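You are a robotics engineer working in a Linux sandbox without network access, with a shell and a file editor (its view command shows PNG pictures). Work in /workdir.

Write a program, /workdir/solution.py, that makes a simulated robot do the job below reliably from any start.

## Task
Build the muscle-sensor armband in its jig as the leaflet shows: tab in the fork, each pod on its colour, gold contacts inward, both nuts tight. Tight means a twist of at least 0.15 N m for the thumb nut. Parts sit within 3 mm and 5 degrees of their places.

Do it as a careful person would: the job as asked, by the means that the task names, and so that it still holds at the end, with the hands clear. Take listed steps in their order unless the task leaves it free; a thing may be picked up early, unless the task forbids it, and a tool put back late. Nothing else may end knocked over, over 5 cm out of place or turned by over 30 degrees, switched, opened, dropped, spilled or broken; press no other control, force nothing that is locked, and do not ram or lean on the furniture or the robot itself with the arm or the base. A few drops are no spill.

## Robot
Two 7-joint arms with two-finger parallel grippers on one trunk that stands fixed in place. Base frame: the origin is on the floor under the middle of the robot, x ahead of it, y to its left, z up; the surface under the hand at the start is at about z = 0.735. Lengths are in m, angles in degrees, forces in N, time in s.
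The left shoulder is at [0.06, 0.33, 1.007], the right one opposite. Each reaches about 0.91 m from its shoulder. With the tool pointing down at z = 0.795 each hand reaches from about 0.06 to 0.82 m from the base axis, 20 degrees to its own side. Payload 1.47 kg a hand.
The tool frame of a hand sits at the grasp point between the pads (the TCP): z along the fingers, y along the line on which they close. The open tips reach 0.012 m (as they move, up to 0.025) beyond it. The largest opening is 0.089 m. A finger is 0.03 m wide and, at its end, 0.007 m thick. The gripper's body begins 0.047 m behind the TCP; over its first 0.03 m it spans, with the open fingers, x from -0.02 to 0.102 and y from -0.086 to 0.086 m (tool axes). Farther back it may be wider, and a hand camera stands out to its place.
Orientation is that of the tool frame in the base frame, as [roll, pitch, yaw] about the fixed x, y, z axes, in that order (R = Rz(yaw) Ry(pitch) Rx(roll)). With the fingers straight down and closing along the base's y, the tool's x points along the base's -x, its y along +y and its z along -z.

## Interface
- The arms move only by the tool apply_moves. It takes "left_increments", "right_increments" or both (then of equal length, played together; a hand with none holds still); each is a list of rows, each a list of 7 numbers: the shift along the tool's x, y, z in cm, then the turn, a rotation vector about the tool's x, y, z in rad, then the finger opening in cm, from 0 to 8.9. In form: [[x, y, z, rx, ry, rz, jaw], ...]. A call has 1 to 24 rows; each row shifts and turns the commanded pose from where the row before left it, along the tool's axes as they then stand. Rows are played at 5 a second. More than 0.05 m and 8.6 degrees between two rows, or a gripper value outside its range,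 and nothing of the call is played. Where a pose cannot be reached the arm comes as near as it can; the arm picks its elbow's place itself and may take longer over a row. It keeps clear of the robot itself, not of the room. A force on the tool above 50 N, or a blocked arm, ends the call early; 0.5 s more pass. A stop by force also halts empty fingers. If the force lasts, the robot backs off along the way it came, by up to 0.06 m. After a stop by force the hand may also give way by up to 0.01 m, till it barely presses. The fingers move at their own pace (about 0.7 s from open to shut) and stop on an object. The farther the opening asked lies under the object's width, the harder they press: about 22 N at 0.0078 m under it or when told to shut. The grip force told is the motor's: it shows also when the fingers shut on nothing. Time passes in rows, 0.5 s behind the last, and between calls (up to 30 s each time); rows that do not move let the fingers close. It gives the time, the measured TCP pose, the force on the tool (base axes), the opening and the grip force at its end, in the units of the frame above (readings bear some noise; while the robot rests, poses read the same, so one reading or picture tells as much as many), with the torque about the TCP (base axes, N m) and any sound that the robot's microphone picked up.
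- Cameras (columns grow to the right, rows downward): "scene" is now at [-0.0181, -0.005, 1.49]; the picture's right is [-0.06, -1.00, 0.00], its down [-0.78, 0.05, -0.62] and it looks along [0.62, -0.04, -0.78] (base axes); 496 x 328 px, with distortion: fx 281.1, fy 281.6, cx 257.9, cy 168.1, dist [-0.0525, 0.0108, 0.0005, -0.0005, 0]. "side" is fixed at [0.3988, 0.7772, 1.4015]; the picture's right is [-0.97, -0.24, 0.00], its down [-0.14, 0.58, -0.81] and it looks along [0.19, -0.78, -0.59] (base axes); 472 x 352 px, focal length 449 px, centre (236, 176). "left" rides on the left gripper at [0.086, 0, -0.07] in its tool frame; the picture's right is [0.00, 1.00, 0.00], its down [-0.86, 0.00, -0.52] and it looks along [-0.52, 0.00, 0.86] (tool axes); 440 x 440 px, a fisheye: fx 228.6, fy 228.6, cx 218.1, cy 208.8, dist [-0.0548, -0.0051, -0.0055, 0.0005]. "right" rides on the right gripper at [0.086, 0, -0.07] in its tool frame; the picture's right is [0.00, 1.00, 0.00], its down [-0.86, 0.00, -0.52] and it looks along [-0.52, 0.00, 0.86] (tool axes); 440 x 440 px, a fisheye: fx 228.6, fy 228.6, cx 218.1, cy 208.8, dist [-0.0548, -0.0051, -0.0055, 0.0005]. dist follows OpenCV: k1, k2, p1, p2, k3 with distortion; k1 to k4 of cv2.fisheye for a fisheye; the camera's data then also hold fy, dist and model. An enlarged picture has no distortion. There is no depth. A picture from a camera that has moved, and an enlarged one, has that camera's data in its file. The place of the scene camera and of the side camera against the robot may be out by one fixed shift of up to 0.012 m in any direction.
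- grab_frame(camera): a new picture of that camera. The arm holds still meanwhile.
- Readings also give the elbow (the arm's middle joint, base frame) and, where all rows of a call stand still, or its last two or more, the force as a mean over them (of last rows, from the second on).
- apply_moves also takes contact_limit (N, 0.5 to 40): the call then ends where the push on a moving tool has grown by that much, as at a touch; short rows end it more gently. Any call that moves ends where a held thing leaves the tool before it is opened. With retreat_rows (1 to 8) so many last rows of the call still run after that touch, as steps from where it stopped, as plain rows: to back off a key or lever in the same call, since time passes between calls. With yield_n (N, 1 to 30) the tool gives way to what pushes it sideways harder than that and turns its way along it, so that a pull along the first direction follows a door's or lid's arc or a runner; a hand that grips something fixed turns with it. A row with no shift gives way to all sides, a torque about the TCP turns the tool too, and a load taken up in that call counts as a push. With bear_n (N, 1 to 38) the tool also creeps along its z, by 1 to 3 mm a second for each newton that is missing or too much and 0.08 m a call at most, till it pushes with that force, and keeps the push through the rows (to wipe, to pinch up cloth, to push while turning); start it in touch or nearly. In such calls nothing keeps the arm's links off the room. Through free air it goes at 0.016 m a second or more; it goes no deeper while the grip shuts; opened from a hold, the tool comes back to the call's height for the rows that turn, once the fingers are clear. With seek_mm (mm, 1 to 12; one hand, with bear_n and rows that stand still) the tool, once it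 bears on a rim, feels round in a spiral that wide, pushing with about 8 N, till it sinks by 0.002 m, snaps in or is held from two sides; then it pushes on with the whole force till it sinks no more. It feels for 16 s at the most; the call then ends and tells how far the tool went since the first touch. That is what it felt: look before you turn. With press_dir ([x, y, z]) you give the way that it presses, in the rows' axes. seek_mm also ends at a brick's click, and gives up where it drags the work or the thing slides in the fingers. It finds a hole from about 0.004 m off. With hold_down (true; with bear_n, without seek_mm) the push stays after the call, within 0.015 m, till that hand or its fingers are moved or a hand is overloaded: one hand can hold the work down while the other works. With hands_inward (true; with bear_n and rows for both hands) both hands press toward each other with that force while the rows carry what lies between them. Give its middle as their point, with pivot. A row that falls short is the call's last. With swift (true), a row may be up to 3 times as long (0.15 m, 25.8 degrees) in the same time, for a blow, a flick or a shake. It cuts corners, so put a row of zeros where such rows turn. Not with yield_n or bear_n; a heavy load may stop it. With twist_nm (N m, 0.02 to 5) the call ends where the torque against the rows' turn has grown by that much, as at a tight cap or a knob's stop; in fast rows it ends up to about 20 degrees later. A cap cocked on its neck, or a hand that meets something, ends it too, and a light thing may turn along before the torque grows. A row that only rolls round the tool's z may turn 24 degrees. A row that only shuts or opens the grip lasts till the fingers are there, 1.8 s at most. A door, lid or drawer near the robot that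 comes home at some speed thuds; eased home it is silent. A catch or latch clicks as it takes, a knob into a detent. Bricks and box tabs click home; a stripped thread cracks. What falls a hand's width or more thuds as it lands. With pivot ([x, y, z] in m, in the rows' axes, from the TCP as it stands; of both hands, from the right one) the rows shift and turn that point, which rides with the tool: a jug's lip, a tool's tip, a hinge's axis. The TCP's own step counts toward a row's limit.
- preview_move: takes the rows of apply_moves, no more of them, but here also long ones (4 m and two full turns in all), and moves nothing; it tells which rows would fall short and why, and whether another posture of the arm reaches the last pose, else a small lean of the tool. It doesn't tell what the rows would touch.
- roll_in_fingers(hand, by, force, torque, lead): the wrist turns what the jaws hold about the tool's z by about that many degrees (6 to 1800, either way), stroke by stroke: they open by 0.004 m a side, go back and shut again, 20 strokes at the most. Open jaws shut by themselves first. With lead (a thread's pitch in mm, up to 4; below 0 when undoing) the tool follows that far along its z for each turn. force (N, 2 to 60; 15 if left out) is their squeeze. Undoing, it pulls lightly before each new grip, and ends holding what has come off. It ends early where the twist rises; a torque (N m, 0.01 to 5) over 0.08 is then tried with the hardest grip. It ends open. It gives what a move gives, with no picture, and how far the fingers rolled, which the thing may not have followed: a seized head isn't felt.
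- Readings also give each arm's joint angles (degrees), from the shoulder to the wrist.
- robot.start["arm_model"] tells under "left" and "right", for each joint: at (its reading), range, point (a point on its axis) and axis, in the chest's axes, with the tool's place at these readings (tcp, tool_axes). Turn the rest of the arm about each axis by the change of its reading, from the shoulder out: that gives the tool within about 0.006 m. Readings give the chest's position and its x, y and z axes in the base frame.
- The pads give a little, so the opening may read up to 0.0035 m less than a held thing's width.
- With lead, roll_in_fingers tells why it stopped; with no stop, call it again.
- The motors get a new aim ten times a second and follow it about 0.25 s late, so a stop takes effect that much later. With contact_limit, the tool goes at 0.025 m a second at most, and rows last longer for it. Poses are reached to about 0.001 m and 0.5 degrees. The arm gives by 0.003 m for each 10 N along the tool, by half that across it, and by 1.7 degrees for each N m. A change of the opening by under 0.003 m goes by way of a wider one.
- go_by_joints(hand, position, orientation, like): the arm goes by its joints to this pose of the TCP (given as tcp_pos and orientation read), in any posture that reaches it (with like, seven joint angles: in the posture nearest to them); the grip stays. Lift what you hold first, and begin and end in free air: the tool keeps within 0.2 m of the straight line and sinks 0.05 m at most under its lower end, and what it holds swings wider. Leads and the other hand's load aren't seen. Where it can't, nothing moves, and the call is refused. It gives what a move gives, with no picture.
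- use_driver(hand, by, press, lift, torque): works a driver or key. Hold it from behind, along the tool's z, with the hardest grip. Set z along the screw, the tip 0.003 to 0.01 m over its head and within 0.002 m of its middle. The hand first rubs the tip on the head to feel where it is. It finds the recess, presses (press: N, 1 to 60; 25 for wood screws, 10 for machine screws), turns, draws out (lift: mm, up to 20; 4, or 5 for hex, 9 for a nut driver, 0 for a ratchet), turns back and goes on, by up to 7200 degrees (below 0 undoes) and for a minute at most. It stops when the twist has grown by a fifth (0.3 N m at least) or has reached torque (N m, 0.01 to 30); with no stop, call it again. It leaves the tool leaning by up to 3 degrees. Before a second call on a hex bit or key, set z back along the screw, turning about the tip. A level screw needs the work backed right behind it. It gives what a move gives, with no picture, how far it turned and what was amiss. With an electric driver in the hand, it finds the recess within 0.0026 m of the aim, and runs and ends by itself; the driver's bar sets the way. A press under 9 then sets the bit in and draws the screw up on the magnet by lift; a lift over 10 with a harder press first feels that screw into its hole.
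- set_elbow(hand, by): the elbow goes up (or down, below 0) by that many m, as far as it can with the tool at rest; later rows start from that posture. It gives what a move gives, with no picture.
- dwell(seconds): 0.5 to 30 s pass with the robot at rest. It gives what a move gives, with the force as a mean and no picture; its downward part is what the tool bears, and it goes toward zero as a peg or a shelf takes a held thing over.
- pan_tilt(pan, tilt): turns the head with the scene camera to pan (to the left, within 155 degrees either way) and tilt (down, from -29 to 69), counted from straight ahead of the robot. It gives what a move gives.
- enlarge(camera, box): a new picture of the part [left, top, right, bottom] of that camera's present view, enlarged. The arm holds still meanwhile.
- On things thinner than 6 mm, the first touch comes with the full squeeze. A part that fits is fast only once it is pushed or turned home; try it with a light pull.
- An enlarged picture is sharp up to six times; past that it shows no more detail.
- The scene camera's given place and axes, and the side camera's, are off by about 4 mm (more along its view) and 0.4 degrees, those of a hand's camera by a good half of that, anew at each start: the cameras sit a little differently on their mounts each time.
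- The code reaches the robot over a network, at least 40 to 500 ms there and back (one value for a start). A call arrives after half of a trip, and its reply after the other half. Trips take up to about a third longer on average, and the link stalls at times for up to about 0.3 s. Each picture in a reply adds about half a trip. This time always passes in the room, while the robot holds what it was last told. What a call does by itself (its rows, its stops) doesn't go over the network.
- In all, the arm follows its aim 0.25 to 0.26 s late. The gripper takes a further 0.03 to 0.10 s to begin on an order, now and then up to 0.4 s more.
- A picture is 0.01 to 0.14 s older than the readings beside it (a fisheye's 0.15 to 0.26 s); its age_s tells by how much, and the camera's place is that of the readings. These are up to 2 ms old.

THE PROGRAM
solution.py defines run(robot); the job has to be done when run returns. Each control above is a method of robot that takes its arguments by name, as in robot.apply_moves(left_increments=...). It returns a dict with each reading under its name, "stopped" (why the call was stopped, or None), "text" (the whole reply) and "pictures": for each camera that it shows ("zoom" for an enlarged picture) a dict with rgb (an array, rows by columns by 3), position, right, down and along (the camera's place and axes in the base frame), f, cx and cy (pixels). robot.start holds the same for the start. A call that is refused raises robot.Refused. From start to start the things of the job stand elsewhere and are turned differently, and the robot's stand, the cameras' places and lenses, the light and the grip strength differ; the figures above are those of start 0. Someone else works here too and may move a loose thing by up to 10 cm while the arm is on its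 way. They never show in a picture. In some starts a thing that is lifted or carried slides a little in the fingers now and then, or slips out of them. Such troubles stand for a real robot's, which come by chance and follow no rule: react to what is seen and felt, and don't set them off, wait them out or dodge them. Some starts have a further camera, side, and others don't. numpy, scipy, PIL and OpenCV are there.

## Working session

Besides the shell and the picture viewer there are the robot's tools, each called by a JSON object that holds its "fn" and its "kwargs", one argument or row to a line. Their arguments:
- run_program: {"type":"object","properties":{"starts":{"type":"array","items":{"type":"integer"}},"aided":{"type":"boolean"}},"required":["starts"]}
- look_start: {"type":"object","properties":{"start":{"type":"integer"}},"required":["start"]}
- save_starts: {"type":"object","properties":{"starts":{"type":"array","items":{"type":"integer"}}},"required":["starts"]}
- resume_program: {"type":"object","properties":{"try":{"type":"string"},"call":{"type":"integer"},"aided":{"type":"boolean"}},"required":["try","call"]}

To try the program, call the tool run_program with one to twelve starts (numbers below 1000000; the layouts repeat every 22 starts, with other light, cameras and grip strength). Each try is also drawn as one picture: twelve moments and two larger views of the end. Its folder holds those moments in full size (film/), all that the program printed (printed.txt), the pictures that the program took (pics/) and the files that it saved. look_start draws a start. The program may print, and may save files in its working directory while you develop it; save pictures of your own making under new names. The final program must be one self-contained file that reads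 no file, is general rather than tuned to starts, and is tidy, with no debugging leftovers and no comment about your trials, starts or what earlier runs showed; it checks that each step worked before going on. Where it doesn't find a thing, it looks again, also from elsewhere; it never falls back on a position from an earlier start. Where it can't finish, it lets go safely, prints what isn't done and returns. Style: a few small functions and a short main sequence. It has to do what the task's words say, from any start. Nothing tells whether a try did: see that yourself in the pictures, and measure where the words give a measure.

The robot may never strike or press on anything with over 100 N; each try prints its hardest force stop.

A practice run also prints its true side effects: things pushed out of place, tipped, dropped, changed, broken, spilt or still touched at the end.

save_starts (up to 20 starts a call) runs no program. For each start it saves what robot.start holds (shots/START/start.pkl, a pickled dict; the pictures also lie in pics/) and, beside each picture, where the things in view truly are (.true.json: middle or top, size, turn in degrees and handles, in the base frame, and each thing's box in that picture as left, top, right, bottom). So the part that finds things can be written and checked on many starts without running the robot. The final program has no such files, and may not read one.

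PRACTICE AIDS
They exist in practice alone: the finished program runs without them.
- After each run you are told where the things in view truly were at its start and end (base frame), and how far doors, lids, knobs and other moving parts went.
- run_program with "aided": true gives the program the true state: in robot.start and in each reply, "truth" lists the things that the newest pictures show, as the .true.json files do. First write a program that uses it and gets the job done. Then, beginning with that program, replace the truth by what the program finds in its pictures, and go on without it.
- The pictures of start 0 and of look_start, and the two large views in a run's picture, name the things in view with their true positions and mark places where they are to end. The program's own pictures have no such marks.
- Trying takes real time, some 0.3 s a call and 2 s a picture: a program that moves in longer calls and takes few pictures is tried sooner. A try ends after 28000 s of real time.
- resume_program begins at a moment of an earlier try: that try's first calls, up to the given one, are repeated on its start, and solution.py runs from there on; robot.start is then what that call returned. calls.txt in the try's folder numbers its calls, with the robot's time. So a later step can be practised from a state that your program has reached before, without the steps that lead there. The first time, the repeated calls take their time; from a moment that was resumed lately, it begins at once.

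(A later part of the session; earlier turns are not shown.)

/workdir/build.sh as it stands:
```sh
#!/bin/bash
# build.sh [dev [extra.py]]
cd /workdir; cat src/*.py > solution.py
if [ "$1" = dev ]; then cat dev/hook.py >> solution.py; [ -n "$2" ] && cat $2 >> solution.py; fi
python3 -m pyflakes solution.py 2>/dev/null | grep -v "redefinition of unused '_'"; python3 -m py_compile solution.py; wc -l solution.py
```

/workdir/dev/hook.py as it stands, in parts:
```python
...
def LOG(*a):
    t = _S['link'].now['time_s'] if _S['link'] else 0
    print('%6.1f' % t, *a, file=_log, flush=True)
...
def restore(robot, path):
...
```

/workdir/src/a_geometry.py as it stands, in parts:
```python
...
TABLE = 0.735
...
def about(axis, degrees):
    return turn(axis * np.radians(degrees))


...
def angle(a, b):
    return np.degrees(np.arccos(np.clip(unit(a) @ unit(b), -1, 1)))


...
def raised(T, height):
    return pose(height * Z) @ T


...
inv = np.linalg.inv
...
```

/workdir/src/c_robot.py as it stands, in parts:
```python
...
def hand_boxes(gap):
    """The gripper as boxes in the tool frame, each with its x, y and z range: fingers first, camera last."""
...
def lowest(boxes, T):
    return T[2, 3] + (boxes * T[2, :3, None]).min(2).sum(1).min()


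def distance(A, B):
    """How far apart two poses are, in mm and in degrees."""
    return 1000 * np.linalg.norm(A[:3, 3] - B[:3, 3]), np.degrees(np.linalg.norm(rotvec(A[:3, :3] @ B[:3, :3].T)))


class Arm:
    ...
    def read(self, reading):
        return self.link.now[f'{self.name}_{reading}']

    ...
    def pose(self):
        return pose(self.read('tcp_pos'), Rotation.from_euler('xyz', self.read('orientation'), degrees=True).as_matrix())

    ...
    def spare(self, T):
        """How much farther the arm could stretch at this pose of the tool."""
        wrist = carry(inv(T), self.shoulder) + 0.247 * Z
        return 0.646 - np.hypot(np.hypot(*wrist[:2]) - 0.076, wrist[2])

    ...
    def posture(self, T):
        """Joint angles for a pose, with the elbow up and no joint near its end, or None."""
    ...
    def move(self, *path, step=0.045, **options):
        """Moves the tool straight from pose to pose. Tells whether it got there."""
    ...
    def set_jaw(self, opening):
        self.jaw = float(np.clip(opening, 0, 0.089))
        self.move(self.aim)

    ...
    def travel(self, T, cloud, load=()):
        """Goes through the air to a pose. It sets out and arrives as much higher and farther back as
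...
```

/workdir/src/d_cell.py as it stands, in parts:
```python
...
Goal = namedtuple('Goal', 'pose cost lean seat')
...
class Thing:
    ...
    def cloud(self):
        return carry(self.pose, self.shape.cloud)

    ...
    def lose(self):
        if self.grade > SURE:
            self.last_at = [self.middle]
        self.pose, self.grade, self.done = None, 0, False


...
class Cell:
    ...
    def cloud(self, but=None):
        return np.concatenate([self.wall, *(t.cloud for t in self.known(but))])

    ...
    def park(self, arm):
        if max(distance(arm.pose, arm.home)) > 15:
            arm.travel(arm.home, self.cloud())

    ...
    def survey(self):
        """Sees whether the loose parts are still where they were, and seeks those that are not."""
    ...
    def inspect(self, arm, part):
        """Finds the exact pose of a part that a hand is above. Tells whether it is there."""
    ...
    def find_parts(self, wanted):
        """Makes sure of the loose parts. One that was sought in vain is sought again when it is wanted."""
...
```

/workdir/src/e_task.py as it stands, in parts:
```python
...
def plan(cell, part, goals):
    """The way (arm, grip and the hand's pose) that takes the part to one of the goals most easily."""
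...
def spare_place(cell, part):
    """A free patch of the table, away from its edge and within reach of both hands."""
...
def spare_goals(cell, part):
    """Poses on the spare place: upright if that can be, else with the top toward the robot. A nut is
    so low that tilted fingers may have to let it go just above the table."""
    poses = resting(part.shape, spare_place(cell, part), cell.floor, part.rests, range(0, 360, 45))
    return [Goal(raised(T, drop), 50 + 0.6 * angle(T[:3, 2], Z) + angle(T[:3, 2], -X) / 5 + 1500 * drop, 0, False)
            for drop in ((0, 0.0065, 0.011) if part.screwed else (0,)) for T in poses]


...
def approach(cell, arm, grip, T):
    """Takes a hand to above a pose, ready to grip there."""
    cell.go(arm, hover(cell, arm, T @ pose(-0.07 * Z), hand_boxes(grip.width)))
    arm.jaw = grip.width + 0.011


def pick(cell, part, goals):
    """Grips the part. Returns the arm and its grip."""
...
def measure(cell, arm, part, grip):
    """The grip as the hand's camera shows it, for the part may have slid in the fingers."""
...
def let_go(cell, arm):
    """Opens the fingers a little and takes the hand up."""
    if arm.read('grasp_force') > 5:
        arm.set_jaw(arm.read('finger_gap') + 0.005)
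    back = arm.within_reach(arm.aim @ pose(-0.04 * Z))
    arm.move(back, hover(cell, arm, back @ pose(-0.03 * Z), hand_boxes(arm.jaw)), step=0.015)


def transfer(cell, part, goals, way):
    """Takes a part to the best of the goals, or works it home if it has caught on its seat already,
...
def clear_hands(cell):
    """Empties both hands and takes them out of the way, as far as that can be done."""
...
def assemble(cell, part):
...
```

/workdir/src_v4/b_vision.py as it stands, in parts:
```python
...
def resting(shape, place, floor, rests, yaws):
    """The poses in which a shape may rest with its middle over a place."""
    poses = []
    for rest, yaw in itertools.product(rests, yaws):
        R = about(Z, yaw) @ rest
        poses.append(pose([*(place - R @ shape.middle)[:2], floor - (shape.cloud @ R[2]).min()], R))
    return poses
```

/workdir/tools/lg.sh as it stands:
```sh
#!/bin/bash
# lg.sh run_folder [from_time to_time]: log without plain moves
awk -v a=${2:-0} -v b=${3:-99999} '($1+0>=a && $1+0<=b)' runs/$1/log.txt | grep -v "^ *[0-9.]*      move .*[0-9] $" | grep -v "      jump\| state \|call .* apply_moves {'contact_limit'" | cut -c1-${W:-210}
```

```bash
cd /workdir && cat > dev/x7.py <<'E'

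STATES = {7: '/workdir/runs/017_start7/state_0641.pkl', 4: '/workdir/runs/017_start4/state_0666.pkl'}
def drop(cell, part, tilt, height, place):
    """practice only: leaves a nut tumbled on the table"""
    cell.survey()
    grips = part.grips
    part.grips = [g for g in grips if g.cost == 0 and abs(angle(g.pose[:3, 2], -Z) - tilt / 2) < 1] or [g for g in grips if g.cost <= 3 and abs(angle(g.pose[:3, 2], -Z) - tilt / 2) < 1]
    goals = spare_goals(cell, part)
    way = plan(cell, part, goals); approach(cell, *way); cell.inspect(way[0], part)
    arm, grip = pick(cell, part, goals); part.grips = grips
    arm.move(raised(arm.aim, 0.1), step=0.015)
    best = None
    for yaw in range(0, 360, 30):
        for s in (1, -1):
            P = pose([*place, TABLE + height], about(Z, yaw) @ about(Y, s * tilt)); T = P @ grip.pose
            if angle(T[:3, 2], -Z) < tilt / 2 + 3 and arm.spare(T) > 0.02 and arm.posture(T) is not None and lowest(hand_boxes(0.04), T) > TABLE + 0.004:
                c = distance(arm.aim, T)[1]
                if best is None or c < best[0]: best = c, T
    T = best[1]
    arm.travel(raised(T, 0.08), cell.cloud(part)); arm.move(T, step=0.015)
    arm.set_jaw(0.04); part.pose = T @ inv(grip.pose); part.lose(); let_go(cell, arm); cell.park(arm)
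    LOG('DROPPED', part.name)
def run(robot):
    cell = restore(robot, STATES[WHICH])
    cell.link.now.update(robot.start)
    try:
        drop(cell, cell.parts[-2], *DROPS[0]); drop(cell, cell.parts[-1], *DROPS[1])
        for part in cell.parts[-2:]: assemble(cell, part)
        print('built')
    except Trouble as e: print('gave up', e)
    except Exception: print(_tb.format_exc())
    clear_hands(cell)
E
(cat dev/x7.py; echo "WHICH=7; DROPS=[(120, 0.045, (0.45, -0.2)), (90, 0.03, (0.48, 0.05))]") > dev/x.py; ./build.sh dev dev/x.py
```

```text
1592 solution.py
```

{"fn": "resume_program", "kwargs": {
  "try": "017_start7",
  "call": 641,
  "aided": true
}}

```text
start 7: the program ran to its end; ended at 1461 s after 7 calls; force stops 0; side effects: none; picture: runs/020_start7/film.png
truly, at the start (base frame, m): pod ring middle [0.527, 0.248, 0.768], turned -129.0 degrees; top ring middle [0.47, -0.148, 0.74], turned -130.0 degrees; sensor pod middle [0.665, 0.245, 0.762], turned -26.0 degrees; sensor pod middle [0.667, -0.326, 0.762], turned -81.0 degrees; sensor pod middle [0.613, 0.029, 0.77], turned 8.0 degrees; sensor pod middle [0.707, -0.018, 0.77], turned -172.0 degrees; sensor pod middle [0.422, -0.175, 0.772], turned 176.0 degrees; sensor pod middle [0.765, 0.041, 0.762], turned 71.0 degrees; sensor pod middle [0.651, -0.009, 0.77], turned -167.0 degrees; sensor pod middle [0.593, -0.025, 0.77], turned 9.0 degrees; thumb nut middle [0.615, -0.301, 0.742], turned -176.0 degrees; thumb nut middle [0.664, -0.154, 0.742], turned -162.0 degrees
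truly, at the end (base frame, m): pod ring middle [0.647, 0.0, 0.776], turned -90.0 degrees; top ring middle [0.655, -0.001, 0.794], turned -91.0 degrees; sensor pod middle [0.685, -0.043, 0.771], turned 36.0 degrees; sensor pod middle [0.705, -0.017, 0.771], turned 72.0 degrees; sensor pod middle [0.705, 0.015, 0.771], turned 107.0 degrees; sensor pod middle [0.686, 0.042, 0.771], turned 144.0 degrees; sensor pod middle [0.625, 0.042, 0.771], turned -145.0 degrees; sensor pod middle [0.606, 0.016, 0.771], turned -109.0 degrees; sensor pod middle [0.605, -0.016, 0.771], turned -73.0 degrees; sensor pod middle [0.624, -0.042, 0.771], turned -37.0 degrees; thumb nut middle [0.615, -0.301, 0.742], turned -176.0 degrees; thumb nut middle [0.664, -0.154, 0.742], turned -162.0 degrees
Traceback (most recent call last):
  File "solution.py", line 1586, in run
    drop(cell, cell.parts[-2], *DROPS[0]); drop(cell, cell.parts[-1], *DROPS[1])
    ~~~~^^^^^^^^^^^^^^^^^^^^^^^^^^^^^^^^^
  File "solution.py", line 1568, in drop
    way = plan(cell, part, goals); approach(cell, *way); cell.inspect(way[0], part)
                                   ~~~~~~~~^^^^^^^^^^^^
TypeError: Value after * must be an iterable, not NoneType
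```

```bash
cd /workdir && python3 - <<'E'
s=open('dev/x7.py').read()
a=s.index('    part.grips = [g for g in grips if g.cost == 0'); b=s.index('\n',a)
s=s[:a]+"    part.grips = [g for g in grips if 40 < angle(g.pose[:3, 2], -Z) < 50]"+s[b:]
s=s.replace("angle(T[:3, 2], -Z) < tilt / 2 + 3","angle(T[:3, 2], -Z) < tilt - 40")
s=s.replace("    best = None\n","    best = None\n    grip = measure(cell, arm, part, grip)\n")
open('dev/x7.py','w').write(s)
E
(cat dev/x7.py; echo "WHICH=7; DROPS=[(120, 0.075, (0.48, -0.2)), (90, 0.03, (0.48, 0.05))]") > dev/x.py; ./build.sh dev dev/x.py
```

```text
1593 solution.py
```

{"fn": "resume_program", "kwargs": {
  "try": "017_start7",
  "call": 641,
  "aided": true
}}

```text
start 7: the program ran to its end; ended at 1497 s after 24 calls; force stops 0; side effects: none; picture: runs/021_start7/film.png
truly, at the start (base frame, m): pod ring middle [0.527, 0.248, 0.768], turned -129.0 degrees; top ring middle [0.47, -0.148, 0.74], turned -130.0 degrees; sensor pod middle [0.665, 0.245, 0.762], turned -26.0 degrees; sensor pod middle [0.667, -0.326, 0.762], turned -81.0 degrees; sensor pod middle [0.613, 0.029, 0.77], turned 8.0 degrees; sensor pod middle [0.707, -0.018, 0.77], turned -172.0 degrees; sensor pod middle [0.422, -0.175, 0.772], turned 176.0 degrees; sensor pod middle [0.765, 0.041, 0.762], turned 71.0 degrees; sensor pod middle [0.651, -0.009, 0.77], turned -167.0 degrees; sensor pod middle [0.593, -0.025, 0.77], turned 9.0 degrees; thumb nut middle [0.615, -0.301, 0.742], turned -176.0 degrees; thumb nut middle [0.664, -0.154, 0.742], turned -162.0 degrees
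truly, at the end (base frame, m): pod ring middle [0.647, 0.0, 0.776], turned -90.0 degrees; top ring middle [0.655, -0.001, 0.794], turned -91.0 degrees; sensor pod middle [0.685, -0.043, 0.771], turned 36.0 degrees; sensor pod middle [0.705, -0.017, 0.771], turned 72.0 degrees; sensor pod middle [0.705, 0.015, 0.771], turned 107.0 degrees; sensor pod middle [0.686, 0.042, 0.771], turned 144.0 degrees; sensor pod middle [0.625, 0.042, 0.771], turned -145.0 degrees; sensor pod middle [0.606, 0.016, 0.771], turned -109.0 degrees; sensor pod middle [0.605, -0.016, 0.771], turned -73.0 degrees; sensor pod middle [0.624, -0.042, 0.771], turned -37.0 degrees; thumb nut middle [0.689, -0.344, 0.742], turned 155.0 degrees; thumb nut middle [0.664, -0.154, 0.742], turned -162.0 degrees
Traceback (most recent call last):
  File "solution.py", line 1587, in run
    drop(cell, cell.parts[-2], *DROPS[0]); drop(cell, cell.parts[-1], *DROPS[1])
    ~~~~^^^^^^^^^^^^^^^^^^^^^^^^^^^^^^^^^
  File "solution.py", line 1579, in drop
    T = best[1]
        ~~~~^^^
TypeError: 'NoneType' object is not subscriptable
```

```bash
cd /workdir; cut -c1-260 runs/021_start7/log.txt
```

```text
1454.4 state 641
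1458.9      jump 642 right (270.0 -330.0 1020.0|yaw 0.0 tilt 0.0) d[-0.3 -0.4 -0.3] r[-0.1 -0.2  0.2] elbow [-0.1517, -0.3318, 1.2136] True
1458.9 survey o001 real 13 total 15 cpu 4 rss 154
1458.9   plan first nut ('right', '(-0.0 -10.3 31.1|yaw 90.0 tilt 45.0)', 0.0218, '(608.8 -308.2 765.9|yaw 45.2 tilt 45.0)') real 0.9
1466.6      jump 649 right (573.9 -343.3 850.5|yaw 45.2 tilt 45.0) d[0.5 0.1 0.4] r[ 0.   0.2 -0. ] elbow [0.1668, -0.3484, 1.2846] True
1468.0      move 650 right 1 {'step': 0.02} (545.3 -315.4 850.3|yaw 45.1 tilt 44.9) d[-0.2 -0.3 -0.2] r[-0.1  0.1 -0.1] F [-1.0, -0.8, -0.1] gap 32.7 0.0 ey -0.34 q3 -0 q7 -126 
1471.3      move 653 right 1 {'step': 0.02} (574.6 -343.7 850.3|yaw 45.0 tilt 44.9) d[ 0.7 -0.4 -0.2] r[ 0.   0.2 -0. ] F [-1.1, 0.2, -0.3] gap 32.7 0.0 ey -0.35 q3 -2 q7 -124 
1473.0   inspect first nut True o002 g0.83 m66 (615.1 -301.0 735.3|yaw -44.6 tilt 0.5) d[-0.9 -0.1  0.4] r[-0.3  0.4  0.2] truth-mid [-0.1  0.  -0.3] tilt 0 yaw -176.0 real 12
1473.0   plan first nut ('right', '(-0.0 -10.3 31.1|yaw 90.0 tilt 45.0)', 0.0218, '(608.1 -308.2 766.5|yaw 45.3 tilt 44.5)') real 0.7
1478.5      jump 656 right (573.7 -343.1 850.6|yaw 45.3 tilt 44.5) d[ 0.9 -0.3 -0.1] r[ 0.3 -0.3 -0.3] elbow [0.1691, -0.3503, 1.2836] True
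1480.5      move 657 right 1 {'step': 0.01} (583.8 -333.0 802.6|yaw 45.3 tilt 44.6) d[0.3 0.2 0.5] r[0.3 0.1 0.3] F [0.1, 0.2, 0.2] gap 32.7 0.0 ey -0.35 q3 -1 q7 -131 
1483.8      move 658 right 1 {'step': 0.004, 'contact_limit': 5} (609.2 -308.1 766.0|yaw 45.3 tilt 44.6) d[ 1.1  0.1 -0.5] r[0.3 0.1 0.3] F [0.3, 0.0, -0.2] gap 32.7 0.1 ey -0.35 q3 4 q7 -136 
1484.9      move 659 right 1 {} (609.0 -308.2 765.8|yaw 45.3 tilt 44.6) d[ 0.9 -0.  -0.7] r[0.3 0.1 0.3] F [0.0, -0.6, -1.4] gap 21.0 28.0 ey -0.35 q3 4 q7 -136 
1487.0      move 660 right 1 {'step': 0.015} (608.4 -308.4 865.3|yaw 45.3 tilt 44.5) d[ 0.3 -0.2 -1.2] r[0.2 0.2 0.3] F [-0.4, -0.4, 0.2] gap 21.0 27.5 ey -0.34 q3 2 q7 -116 
1488.8   measure first nut o003 g0.43 m27 (616.3 -301.3 835.5|yaw -44.2 tilt 3.7) in tool d[ 1.3  0.5 -0.6] r[ 0.   4.  -0.1] truth-mid [-1.  -0.3 -0.5] tilt 0 yaw -176.0
1488.8 CLEAR None
1491.6      move 663 right 1 {} (608.7 -308.6 865.3|yaw 45.3 tilt 44.6) d[ 0.6 -0.4 -1.2] r[0.3 0.1 0.3] F [0.0, 0.5, 0.6] gap 25.4 0.1 ey -0.34 q3 2 q7 -116 
1493.3      move 664 right 2 {'step': 0.015} (574.1 -343.0 915.7|yaw 45.3 tilt 44.6) d[ 0.4  0.1 -0.7] r[0.2 0.  0.1] F [-0.1, 0.0, 0.5] gap 25.4 0.1 ey -0.34 q3 -2 q7 -110 
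1496.5      jump 665 right (270.0 -330.0 1020.0|yaw 0.0 tilt 0.0) d[-0.1  0.1  0.3] r[ 0.4 -0.1  0. ] elbow [-0.1534, -0.3322, 1.2133] True
```

```bash
cd /workdir && cat > dev/x7.py <<'E'

STATES = {7: '/workdir/runs/017_start7/state_0641.pkl', 4: '/workdir/runs/017_start4/state_0666.pkl'}
def tumble(cell, part, tilt):
    """practice only: leaves a nut tumbled on the table"""
    for _ in range(5):
        try:
            cell.find_parts(part)
            LOG('TUMBLE', part.name, 'now', angle(part.pose[:3, 2], Z))
            if angle(part.pose[:3, 2], Z) > tilt - 20: break
            poses = resting(part.shape, spare_place(cell, part), cell.floor, part.rests, range(0, 360, 45))
            goals = [Goal(raised(T, drop), 50 + 0.6 * abs(tilt - angle(T[:3, 2], Z)) + angle(T[:3, 2], X) / 5 + 1500 * drop, 0, False) for drop in (0, 0.0065, 0.011) for T in poses]
            transfer(cell, part, goals, plan(cell, part, goals))
        except Trouble as e:
            print('tumble:', e); clear_hands(cell)
    cell.survey(); part.lose()
def run(robot):
    cell = restore(robot, STATES[WHICH])
    cell.link.now.update(robot.start)
    try:
        tumble(cell, cell.parts[-2], 180); tumble(cell, cell.parts[-1], 90)
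        LOG('TUMBLED')
        for part in cell.parts[-2:]: assemble(cell, part)
        print('built')
    except Trouble as e: print('gave up', e)
    except Exception: print(_tb.format_exc())
    clear_hands(cell)
E
(cat dev/x7.py; echo "WHICH=7") > dev/x.py; ./build.sh dev dev/x.py
```

```text
1586 solution.py
```

{"fn": "resume_program", "kwargs": {
  "try": "017_start7",
  "call": 641,
  "aided": true
}}

```text
start 7: the program ran to its end; ended at 2654 s after 388 calls; force stops 0; side effects: none; picture: runs/022_start7/film.png
truly, at the start (base frame, m): pod ring middle [0.527, 0.248, 0.768], turned -129.0 degrees; top ring middle [0.47, -0.148, 0.74], turned -130.0 degrees; sensor pod middle [0.665, 0.245, 0.762], turned -26.0 degrees; sensor pod middle [0.667, -0.326, 0.762], turned -81.0 degrees; sensor pod middle [0.613, 0.029, 0.77], turned 8.0 degrees; sensor pod middle [0.707, -0.018, 0.77], turned -172.0 degrees; sensor pod middle [0.422, -0.175, 0.772], turned 176.0 degrees; sensor pod middle [0.765, 0.041, 0.762], turned 71.0 degrees; sensor pod middle [0.651, -0.009, 0.77], turned -167.0 degrees; sensor pod middle [0.593, -0.025, 0.77], turned 9.0 degrees; thumb nut middle [0.615, -0.301, 0.742], turned -176.0 degrees; thumb nut middle [0.664, -0.154, 0.742], turned -162.0 degrees
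truly, at the end (base frame, m): pod ring middle [0.648, 0.0, 0.776], turned -90.0 degrees; top ring middle [0.655, 0.0, 0.794], turned -90.0 degrees; sensor pod middle [0.686, -0.042, 0.771], turned 36.0 degrees; sensor pod middle [0.705, -0.016, 0.771], turned 72.0 degrees; sensor pod middle [0.705, 0.017, 0.771], turned 108.0 degrees; sensor pod middle [0.686, 0.043, 0.771], turned 144.0 degrees; sensor pod middle [0.625, 0.043, 0.771], turned -144.0 degrees; sensor pod middle [0.606, 0.016, 0.771], turned -108.0 degrees; sensor pod middle [0.606, -0.016, 0.771], turned -72.0 degrees; sensor pod middle [0.625, -0.042, 0.771], turned -36.0 degrees; thumb nut middle [0.656, -0.053, 0.806], turned 168.0 degrees; thumb nut middle [0.655, 0.053, 0.806], turned -144.0 degrees
built
```

```bash
cd /workdir; W=250 tools/lg.sh 022_start7 | grep -v "move\|  call"
```

```text
1459.0 survey o001 real 12 total 14 cpu 4 rss 154
1459.0 TUMBLE first nut now 0.00011459347208369784
1459.0   plan first nut ('left', '(-15.5 0.0 27.7|yaw -0.0 tilt 60.0)', 0.0218, '(605.0 -290.0 762.6|yaw -44.8 tilt 60.0)') real 15.7
1459.0 TRANSFER first nut aside (616.0 -300.9 734.9|yaw -44.8 tilt 0.0)
1489.6   inspect first nut True o002 g0.83 m60 (614.9 -301.4 734.7|yaw 31.1 tilt 0.4) d[-1.1 -0.5 -0.2] r[ 0.4  0.1 76. ] truth-mid [0.1 0.4 0.3] tilt 0 yaw -176.0 real 14
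1489.6   plan first nut ('right', '(-15.5 0.0 27.7|yaw -0.0 tilt 60.0)', 0.0218, '(601.8 -309.5 762.4|yaw 30.5 tilt 59.8)') real 14.6
1536.1   measure first nut o003 g0.75 m54 (498.9 -8.8 835.5|yaw 35.8 tilt 90.0) in tool d[1.3 0.8 0.4] r[0.  0.1 0.1] truth-mid [-0.9 -0.2  0.4] tilt 90 yaw 180.0
1546.8   lower: sunk 9.7 left -1.7 d[-0.2 -0.5 -1.7] r[ 0.  -0.  -0.3]
1556.8   inspect first nut True o004 g0.92 m87 (494.2 -10.0 745.6|yaw -33.1 tilt 89.3) d[-3.8 -1.  -6.5] r[ -0.8  -1.5 -10. ] truth-mid [-0.5  0.1 -0.6] tilt 90 yaw 170.0 real 12
1556.8 RESULT first nut not seated (494.2 -10.0 745.6|yaw 80.0 tilt 89.3)
1565.4 survey o005 real 15 total 180 cpu 46 rss 190
1565.4 TUMBLE first nut now 90.68755025637199
1565.4   plan first nut ('left', '(18.2 0.0 -6.0|yaw 0.0 tilt 30.0)', 0.0218, '(493.2 -15.7 763.9|yaw 80.0 tilt 59.3)') real 5.2
1565.4 TRANSFER first nut aside (494.2 -10.0 745.6|yaw 80.0 tilt 89.3)
1586.5   inspect first nut True o006 g0.82 m66 (493.7 -11.0 745.9|yaw -167.5 tilt 89.3) d[-0.6 -1.   0.3] r[ -31.2 -175.6    2.1] truth-mid [ 0.1  1.1 -0.9] tilt 90 yaw 170.0 real 12
1586.5   plan first nut ('left', '(18.2 0.0 -6.0|yaw 0.0 tilt 30.0)', 0.0218, '(492.7 -16.6 764.2|yaw 79.9 tilt 59.3)') real 5.2
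1612.5   measure first nut o007 g0.59 m38 (493.3 51.6 843.5|yaw 89.9 tilt 0.2) in tool d[-1.2 -0.1  2.4] r[ 0.2 -0.1  0. ] truth-mid [-0.3  1.4  0.5] tilt 179 yaw 144.0
1623.5   lower: sunk 9.9 left -1.9 d[ 0.5 -0.  -1.9] r[ 0.2  0.1 -0. ]
1633.4   inspect first nut True o008 g0.62 m52 g0.85 m68 (494.6 55.4 749.3|yaw 68.3 tilt 0.8) d[  0.6   1.4 -10.5] r[ -0.8   0.  -21.7] truth-mid [ 0.4  0.7 -0.3] tilt 180 yaw 144.0 real 16
1633.4 RESULT first nut not seated (494.6 55.4 749.3|yaw -101.1 tilt 0.8)
1643.6 survey o009 real 19 total 299 cpu 71 rss 200
1643.6 TUMBLE first nut now 179.23726074670392
1643.6 survey o010 real 10 total 309 cpu 73 rss 200
1643.6 survey o011 real 44 total 353 cpu 109 rss 200
1643.6   found first nut 0.72 (499.6 55.7 745.6|yaw 178.0 tilt 90.0)
1643.6 SEEK first nut 0.7151022092380985 (499.6 55.7 745.6|yaw 178.0 tilt 90.0) [array([0.5, 0.1, 0.7])]
1692.7   inspect first nut True o012 g0.86 m70 (494.4 55.6 749.5|yaw 28.5 tilt 0.2) d[-5.2 -0.1  3.9] r[ 23.9 -87.4  20.8] truth-mid [ 0.6  0.3 -0.5] tilt 180 yaw 144.0 real 10
1692.7   sought 1.00 (494.4 55.6 749.5|yaw 142.3 tilt 0.2)
1692.7 TUMBLE second nut now 0.00011465388568879332
1692.7   plan second nut ('right', '(0.0 0.0 29.0|yaw 90.0 tilt 0.0)', 0.0218, '(665.4 -154.0 763.9|yaw 15.0 tilt 0.0)') real 11.8
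1692.7 TRANSFER second nut aside (665.4 -154.0 734.9|yaw -75.0 tilt 0.0)
1721.0   inspect second nut True o013 g0.79 m66 (665.0 -154.0 735.7|yaw 61.1 tilt 0.3) d[-0.5  0.1  0.8] r[  0.4   0.  136.1] truth-mid [-1.  -0.  -0.7] tilt 0 yaw -162.0 real 13
1721.0   plan second nut ('right', '(-15.5 0.0 27.7|yaw -0.0 tilt 60.0)', 0.0218, '(657.6 -167.6 763.4|yaw 60.6 tilt 60.0)') real 9.5
1758.4   measure second nut o014 g0.72 m50 (499.1 -17.6 836.3|yaw -118.8 tilt 89.6) in tool d[-0.9  0.8  0.9] r[-0.1 -0.3 -0.4] truth-mid [-0.1 -0.4 -0.3] tilt 90 yaw -179.0
1769.2   lower: sunk 9.9 left -1.9 d[-0.1 -0.5 -1.9] r[-0.1 -0.1  0. ]
1780.8   inspect second nut True o015 g0.91 m85 (503.3 -15.0 746.0|yaw -121.3 tilt 89.2) d[ 5.3  2.  -6.1] r[-0.9  0.7 10.4] truth-mid [-0.1 -0.9 -0.9] tilt 90 yaw -170.0 real 13
1780.8 RESULT second nut not seated (503.3 -15.0 746.0|yaw 100.4 tilt 89.2)
1787.4 survey o016 real 16 total 534 cpu 146 rss 223
1787.4 TUMBLE second nut now 90.84996616534345
1787.4 survey o017 real 9 total 544 cpu 147 rss 223
1787.4 TUMBLED
1787.4 survey o018 real 10 total 554 cpu 150 rss 223
1787.4   found second nut 0.79 (503.8 -16.2 745.6|yaw -88.7 tilt 90.0)
1787.4 SEEK second nut 0.7943726850524409 (503.8 -16.2 745.6|yaw -88.7 tilt 90.0) [array([ 0.5, -0. ,  0.7])]
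1810.4   inspect second nut True o019 g0.89 m77 (502.6 -15.6 746.8|yaw 7.5 tilt 90.0) d[-1.2  0.6  1.1] r[ 0.1 -0.7  1.6] truth-mid [ 0.7 -0.3 -1.8] tilt 90 yaw -170.0 real 12
1810.4   sought 1.00 (502.6 -15.6 746.8|yaw 100.5 tilt 90.0)
1810.4   plan first nut ('right', '(6.9 -4.0 -13.0|yaw -30.0 tilt 0.0)', 0.0218, '(486.5 56.7 762.5|yaw 172.3 tilt 0.2)') real 11.9
1810.4 TRANSFER first nut seat (494.4 55.6 749.5|yaw 142.3 tilt 0.2)
1833.0   inspect first nut True o020 g0.87 m69 (494.7 56.0 749.0|yaw 142.6 tilt 0.2) d[ 0.4  0.3 -0.5] r[-0.3 -0.2  0.3] truth-mid [ 0.3  0.  -0. ] tilt 180 yaw 144.0 real 12
1833.0   plan first nut ('right', '(-6.9 0.0 -16.5|yaw 180.0 tilt 30.0)', 0.0218, '(495.4 62.9 765.5|yaw 84.7 tilt 30.2)') real 10.3
1867.3   measure first nut o021 g0.81 m58 (503.0 -79.6 838.4|yaw 33.0 tilt 90.0) in tool d[ 1.1  0.5 -1.8] r[ 0.   0.1 -0.2] truth-mid [-1.1  0.6 -0.4] tilt 90 yaw -135.0
1878.1   lower: sunk 9.5 left -1.5 d[ 0.   0.1 -1.5] r[0.1 0.  0.1]
1888.3   inspect first nut False o022 g0.05 m0 g0.36 m7 g0.39 m13 g0.37 m12 (516.4 -97.5 743.2|yaw -28.9 tilt 34.6) d[ 13.4 -18.6 -13.5] r[  56.5  -75.9 -106.6] truth-mid [-2.3  2.8 -3.9] tilt 46 yaw -138.0 real 31
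1888.3 RESULT first nut not seated None
1913.7 survey o023 real 54 total 760 cpu 234 rss 223
1913.7   found first nut 0.67 (527.6 -95.2 745.6|yaw 161.2 tilt 90.0)
1913.7 SEEK first nut 0.6716847668355826 (527.6 -95.2 745.6|yaw 161.2 tilt 90.0) [array([ 0.5, -0.1,  0.8])]
1956.0   inspect first nut True o024 g0.49 m36 g0.63 m52 g0.93 m91 (516.2 -87.0 740.9|yaw -22.3 tilt 46.6) d[-11.4   8.2  -4.8] r[-71.3  -0.7 120.6] truth-mid [-0.5 -0.1 -0.7] tilt 46 yaw -138.0 real 26
1956.0   sought 1.00 (516.2 -87.0 740.9|yaw 105.4 tilt 46.6)
1956.0   plan first nut ('right', '(13.6 -0.0 29.2|yaw -0.0 tilt 15.0)', 0.0218, '(519.3 -98.4 770.8|yaw 105.4 tilt 31.6)') real 5.1
1956.0 TRANSFER first nut seat (516.2 -87.0 740.9|yaw 105.4 tilt 46.6)
1987.4   inspect first nut True o025 g0.87 m82 (516.6 -86.9 740.4|yaw 105.3 tilt 46.7) d[ 0.4  0.  -0.5] r[ 0.2 -0.1 -0.2] truth-mid [-0.9 -0.1 -0.1] tilt 46 yaw -138.0 real 12
1987.4   plan first nut ('right', '(13.6 -0.0 29.2|yaw -0.0 tilt 15.0)', 0.0218, '(519.7 -98.5 770.2|yaw 105.1 tilt 31.7)') real 4.3
2010.6   measure first nut o026 g0.81 m70 (498.0 54.2 826.2|yaw 90.0 tilt 0.2) in tool d[ 1.   0.5 -0.7] r[ 0.2 -0.3 -0.1] truth-mid [-0.  -1.2 -0.2] tilt 0 yaw -144.0
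2021.8   lower: sunk 8.1 left -0.1 d[-0.3 -0.4 -0.1] r[-0.2  0.1 -0.1]
2031.7   inspect first nut True o027 g0.83 m75 (498.0 52.5 734.8|yaw 90.6 tilt 0.6) d[ 0.  -1.5 -0. ] r[-0.6  0.2  0.6] truth-mid [-0.1  0.4  0.2] tilt 0 yaw -144.0 real 9
2031.7 RESULT first nut not seated (498.0 52.5 734.8|yaw 90.6 tilt 0.6)
2037.9 survey o028 real 12 total 908 cpu 272 rss 224
2037.9   plan first nut ('right', '(0.0 0.0 29.0|yaw -90.0 tilt 0.0)', 0.0218, '(498.1 52.8 763.8|yaw 0.6 tilt 0.6)') real 8.8
2037.9 TRANSFER first nut seat (498.0 52.5 734.8|yaw 90.6 tilt 0.6)
2059.7   inspect first nut True o029 g0.79 m67 (498.6 52.6 735.7|yaw 30.5 tilt 0.2) d[0.6 0.1 0.9] r[  0.3  -0.4 -60.1] truth-mid [-0.6  0.4 -0.7] tilt 0 yaw -144.0 real 11
2059.7   plan first nut ('right', '(0.0 0.0 29.0|yaw -30.0 tilt 0.0)', 0.0218, '(498.7 52.6 764.7|yaw 0.5 tilt 0.2)') real 6.9
2083.5   measure first nut o030 g0.70 m51 (656.9 -53.1 821.8|yaw 29.9 tilt 0.3) in tool d[1.3 0.3 0.3] r[-0.2  0.3 -0.1] truth-mid [-0.8  0.1 -0.8] tilt 0 yaw -144.0
2091.9   lower: sunk 8.3 left 4.7 d[0.1 0.  4.7] r[0.1 0.1 0.1]
2093.7   pushed: left 4.7
2262.0   inspect first nut True o031 g0.88 m78 (655.2 -53.1 799.4|yaw 44.2 tilt 0.4) d[-0.3 -0.2 -0.6] r[ 0.1  0.2 14.5] truth-mid [-0.3  0.1 -0.4] tilt 0 yaw 168.0 real 12
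2262.0 RESULT first nut done (655.2 -53.1 799.4|yaw 44.2 tilt 0.4)
2268.9 survey o032 real 12 total 1299 cpu 298 rss 224
2268.9   plan second nut ('right', '(18.2 -0.0 25.0|yaw -0.0 tilt 30.0)', 0.0218, '(498.1 8.9 764.9|yaw -79.5 tilt 60.0)') real 5.0
2268.9 TRANSFER second nut seat (502.6 -15.6 746.8|yaw 100.5 tilt 90.0)
2288.1   inspect second nut True o033 g0.93 m90 (502.9 -15.0 746.4|yaw 18.7 tilt 89.9) d[ 0.3  0.6 -0.4] r[-32.5 176.2   0.1] truth-mid [ 0.4 -0.9 -1.4] tilt 90 yaw -170.0 real 12
2288.1   plan second nut ('right', '(18.2 -0.0 25.0|yaw -0.0 tilt 30.0)', 0.0218, '(498.4 9.5 764.6|yaw -79.6 tilt 59.9)') real 8.3
2319.3   measure second nut o034 g0.66 m51 (498.5 49.9 828.7|yaw -89.9 tilt 0.2) in tool d[-0.3 -0.9  0.6] r[-0.  -0.1 -0.1] truth-mid [-0.5  1.2  0.3] tilt 0 yaw -108.0
2330.3   lower: sunk 10.1 left -2.1 d[-0.8  0.2 -2.1] r[0.2 0.1 0. ]
2340.4   inspect second nut True o035 g0.67 m56 (497.8 50.3 735.5|yaw -164.0 tilt 0.3) d[-0.2  0.3 -5.9] r[ -0.2   0.3 -74. ] truth-mid [-0.8  0.7 -0.5] tilt 0 yaw -108.0 real 12
2340.4 RESULT second nut not seated (497.8 50.3 735.5|yaw -164.0 tilt 0.3)
2347.2 survey o036 real 11 total 1402 cpu 324 rss 224
2347.2   plan second nut ('left', '(0.0 0.0 29.0|yaw 180.0 tilt 0.0)', 0.0218, '(497.9 50.3 764.5|yaw 16.0 tilt 0.3)') real 7.2
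2347.2 TRANSFER second nut seat (497.8 50.3 735.5|yaw -164.0 tilt 0.3)
2368.4   inspect second nut True o037 g0.80 m68 (497.2 50.4 735.1|yaw -15.7 tilt 0.1) d[-0.6  0.1 -0.4] r[  0.5  -0.2 148.3] truth-mid [-0.2  0.6 -0.1] tilt 0 yaw -108.0 real 10
2368.4   plan second nut ('left', '(0.0 0.0 29.0|yaw 30.0 tilt 0.0)', 0.0218, '(497.2 50.4 764.1|yaw 14.3 tilt 0.1)') real 3.7
2388.0   measure second nut o038 g0.63 m46 (656.1 51.9 821.2|yaw -30.1 tilt 0.7) in tool d[-0.2  1.   0.5] r[-0.4 -0.4  0. ] truth-mid [-0.2  1.1 -0.2] tilt 1 yaw -122.0
2394.9   lower: sunk 4.7 left 8.3 d[-0.  -0.9  8.3] r[-0.3 -0.   0.2]
2399.2   lower: sunk 4.7 left 8.3 d[0.4 0.1 8.3] r[-0.3 -0.   0.2]
2403.5   lower: sunk 4.7 left 8.3 d[ 0.5 -0.8  8.3] r[-0.2 -0.1  0.2]
2407.8   lower: sunk 4.6 left 8.4 d[ 0.5 -0.   8.4] r[-0.2 -0.1  0.2]
2412.3   lower: sunk 4.8 left 8.2 d[1.2 0.2 8.2] r[-0.2 -0.1  0.2]
2416.6   lower: sunk 5.4 left 7.6 d[ 0.1 -0.5  7.6] r[-0.2 -0.1  0.2]
2420.8   lower: sunk 4.7 left 8.3 d[-0.  -0.3  8.3] r[-0.2 -0.1  0.2]
2425.3   lower: sunk 4.8 left 8.2 d[ 0.5 -0.2  8.2] r[-0.2 -0.1  0.2]
2429.6   lower: sunk 4.7 left 8.3 d[ 1.  -1.2  8.3] r[-0.2 -0.1  0.2]
2433.9   lower: sunk 4.8 left 8.2 d[ 0.3 -0.4  8.2] r[-0.2 -0.1  0.2]
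2438.5   lower: sunk 4.8 left 8.2 d[ 0.3 -0.4  8.2] r[-0.2 -0.1  0.2]
2443.0   lower: sunk 4.6 left 8.4 d[ 0.6 -0.5  8.4] r[-0.2 -0.1  0.2]
2446.9   measure second nut o039 g0.61 m44 (656.3 52.3 821.5|yaw -30.1 tilt 0.5) in tool d[0.2 0.4 0.2] r[-0.2  0.1 -0. ] truth-mid [0.7 0.7 0.5] tilt 0 yaw -109.0
2454.4   lower: sunk 5.2 left 7.8 d[0.6 0.3 7.8] r[ 0.1 -0.1  0.2]
2458.8   lower: sunk 5.0 left 8.0 d[ 0.1 -0.3  8. ] r[ 0.1 -0.1  0.2]
2463.0   lower: sunk 4.8 left 8.2 d[ 0.7 -0.5  8.2] r[ 0.1 -0.1  0.2]
2467.6   lower: sunk 5.2 left 7.8 d[ 0.3 -0.   7.8] r[ 0.1 -0.1  0.2]
2472.0   lower: sunk 4.9 left 8.1 d[0.4 0.3 8.1] r[ 0.1 -0.1  0.2]
2476.2   lower: sunk 4.9 left 8.1 d[ 0.5 -0.3  8.1] r[ 0.1 -0.1  0.2]
2480.5   lower: sunk 5.2 left 7.8 d[-0.1 -0.   7.8] r[ 0.1 -0.1  0.2]
2485.7   lower: sunk 9.2 left 3.8 d[-0.5  0.6  3.8] r[-0.  -0.1  0.2]
2487.2   pushed: left 3.8
2644.7   inspect second nut True o040 g0.85 m74 (655.3 52.5 799.7|yaw -120.3 tilt 0.3) d[-0.8 -0.5 -0.2] r[ -0.4  -0.  -90. ] truth-mid [-0.4  0.5 -0.7] tilt 0 yaw -144.0 real 13
2644.7 RESULT second nut done (655.3 52.5 799.7|yaw -120.3 tilt 0.3)
2644.7 CLEAR None
```

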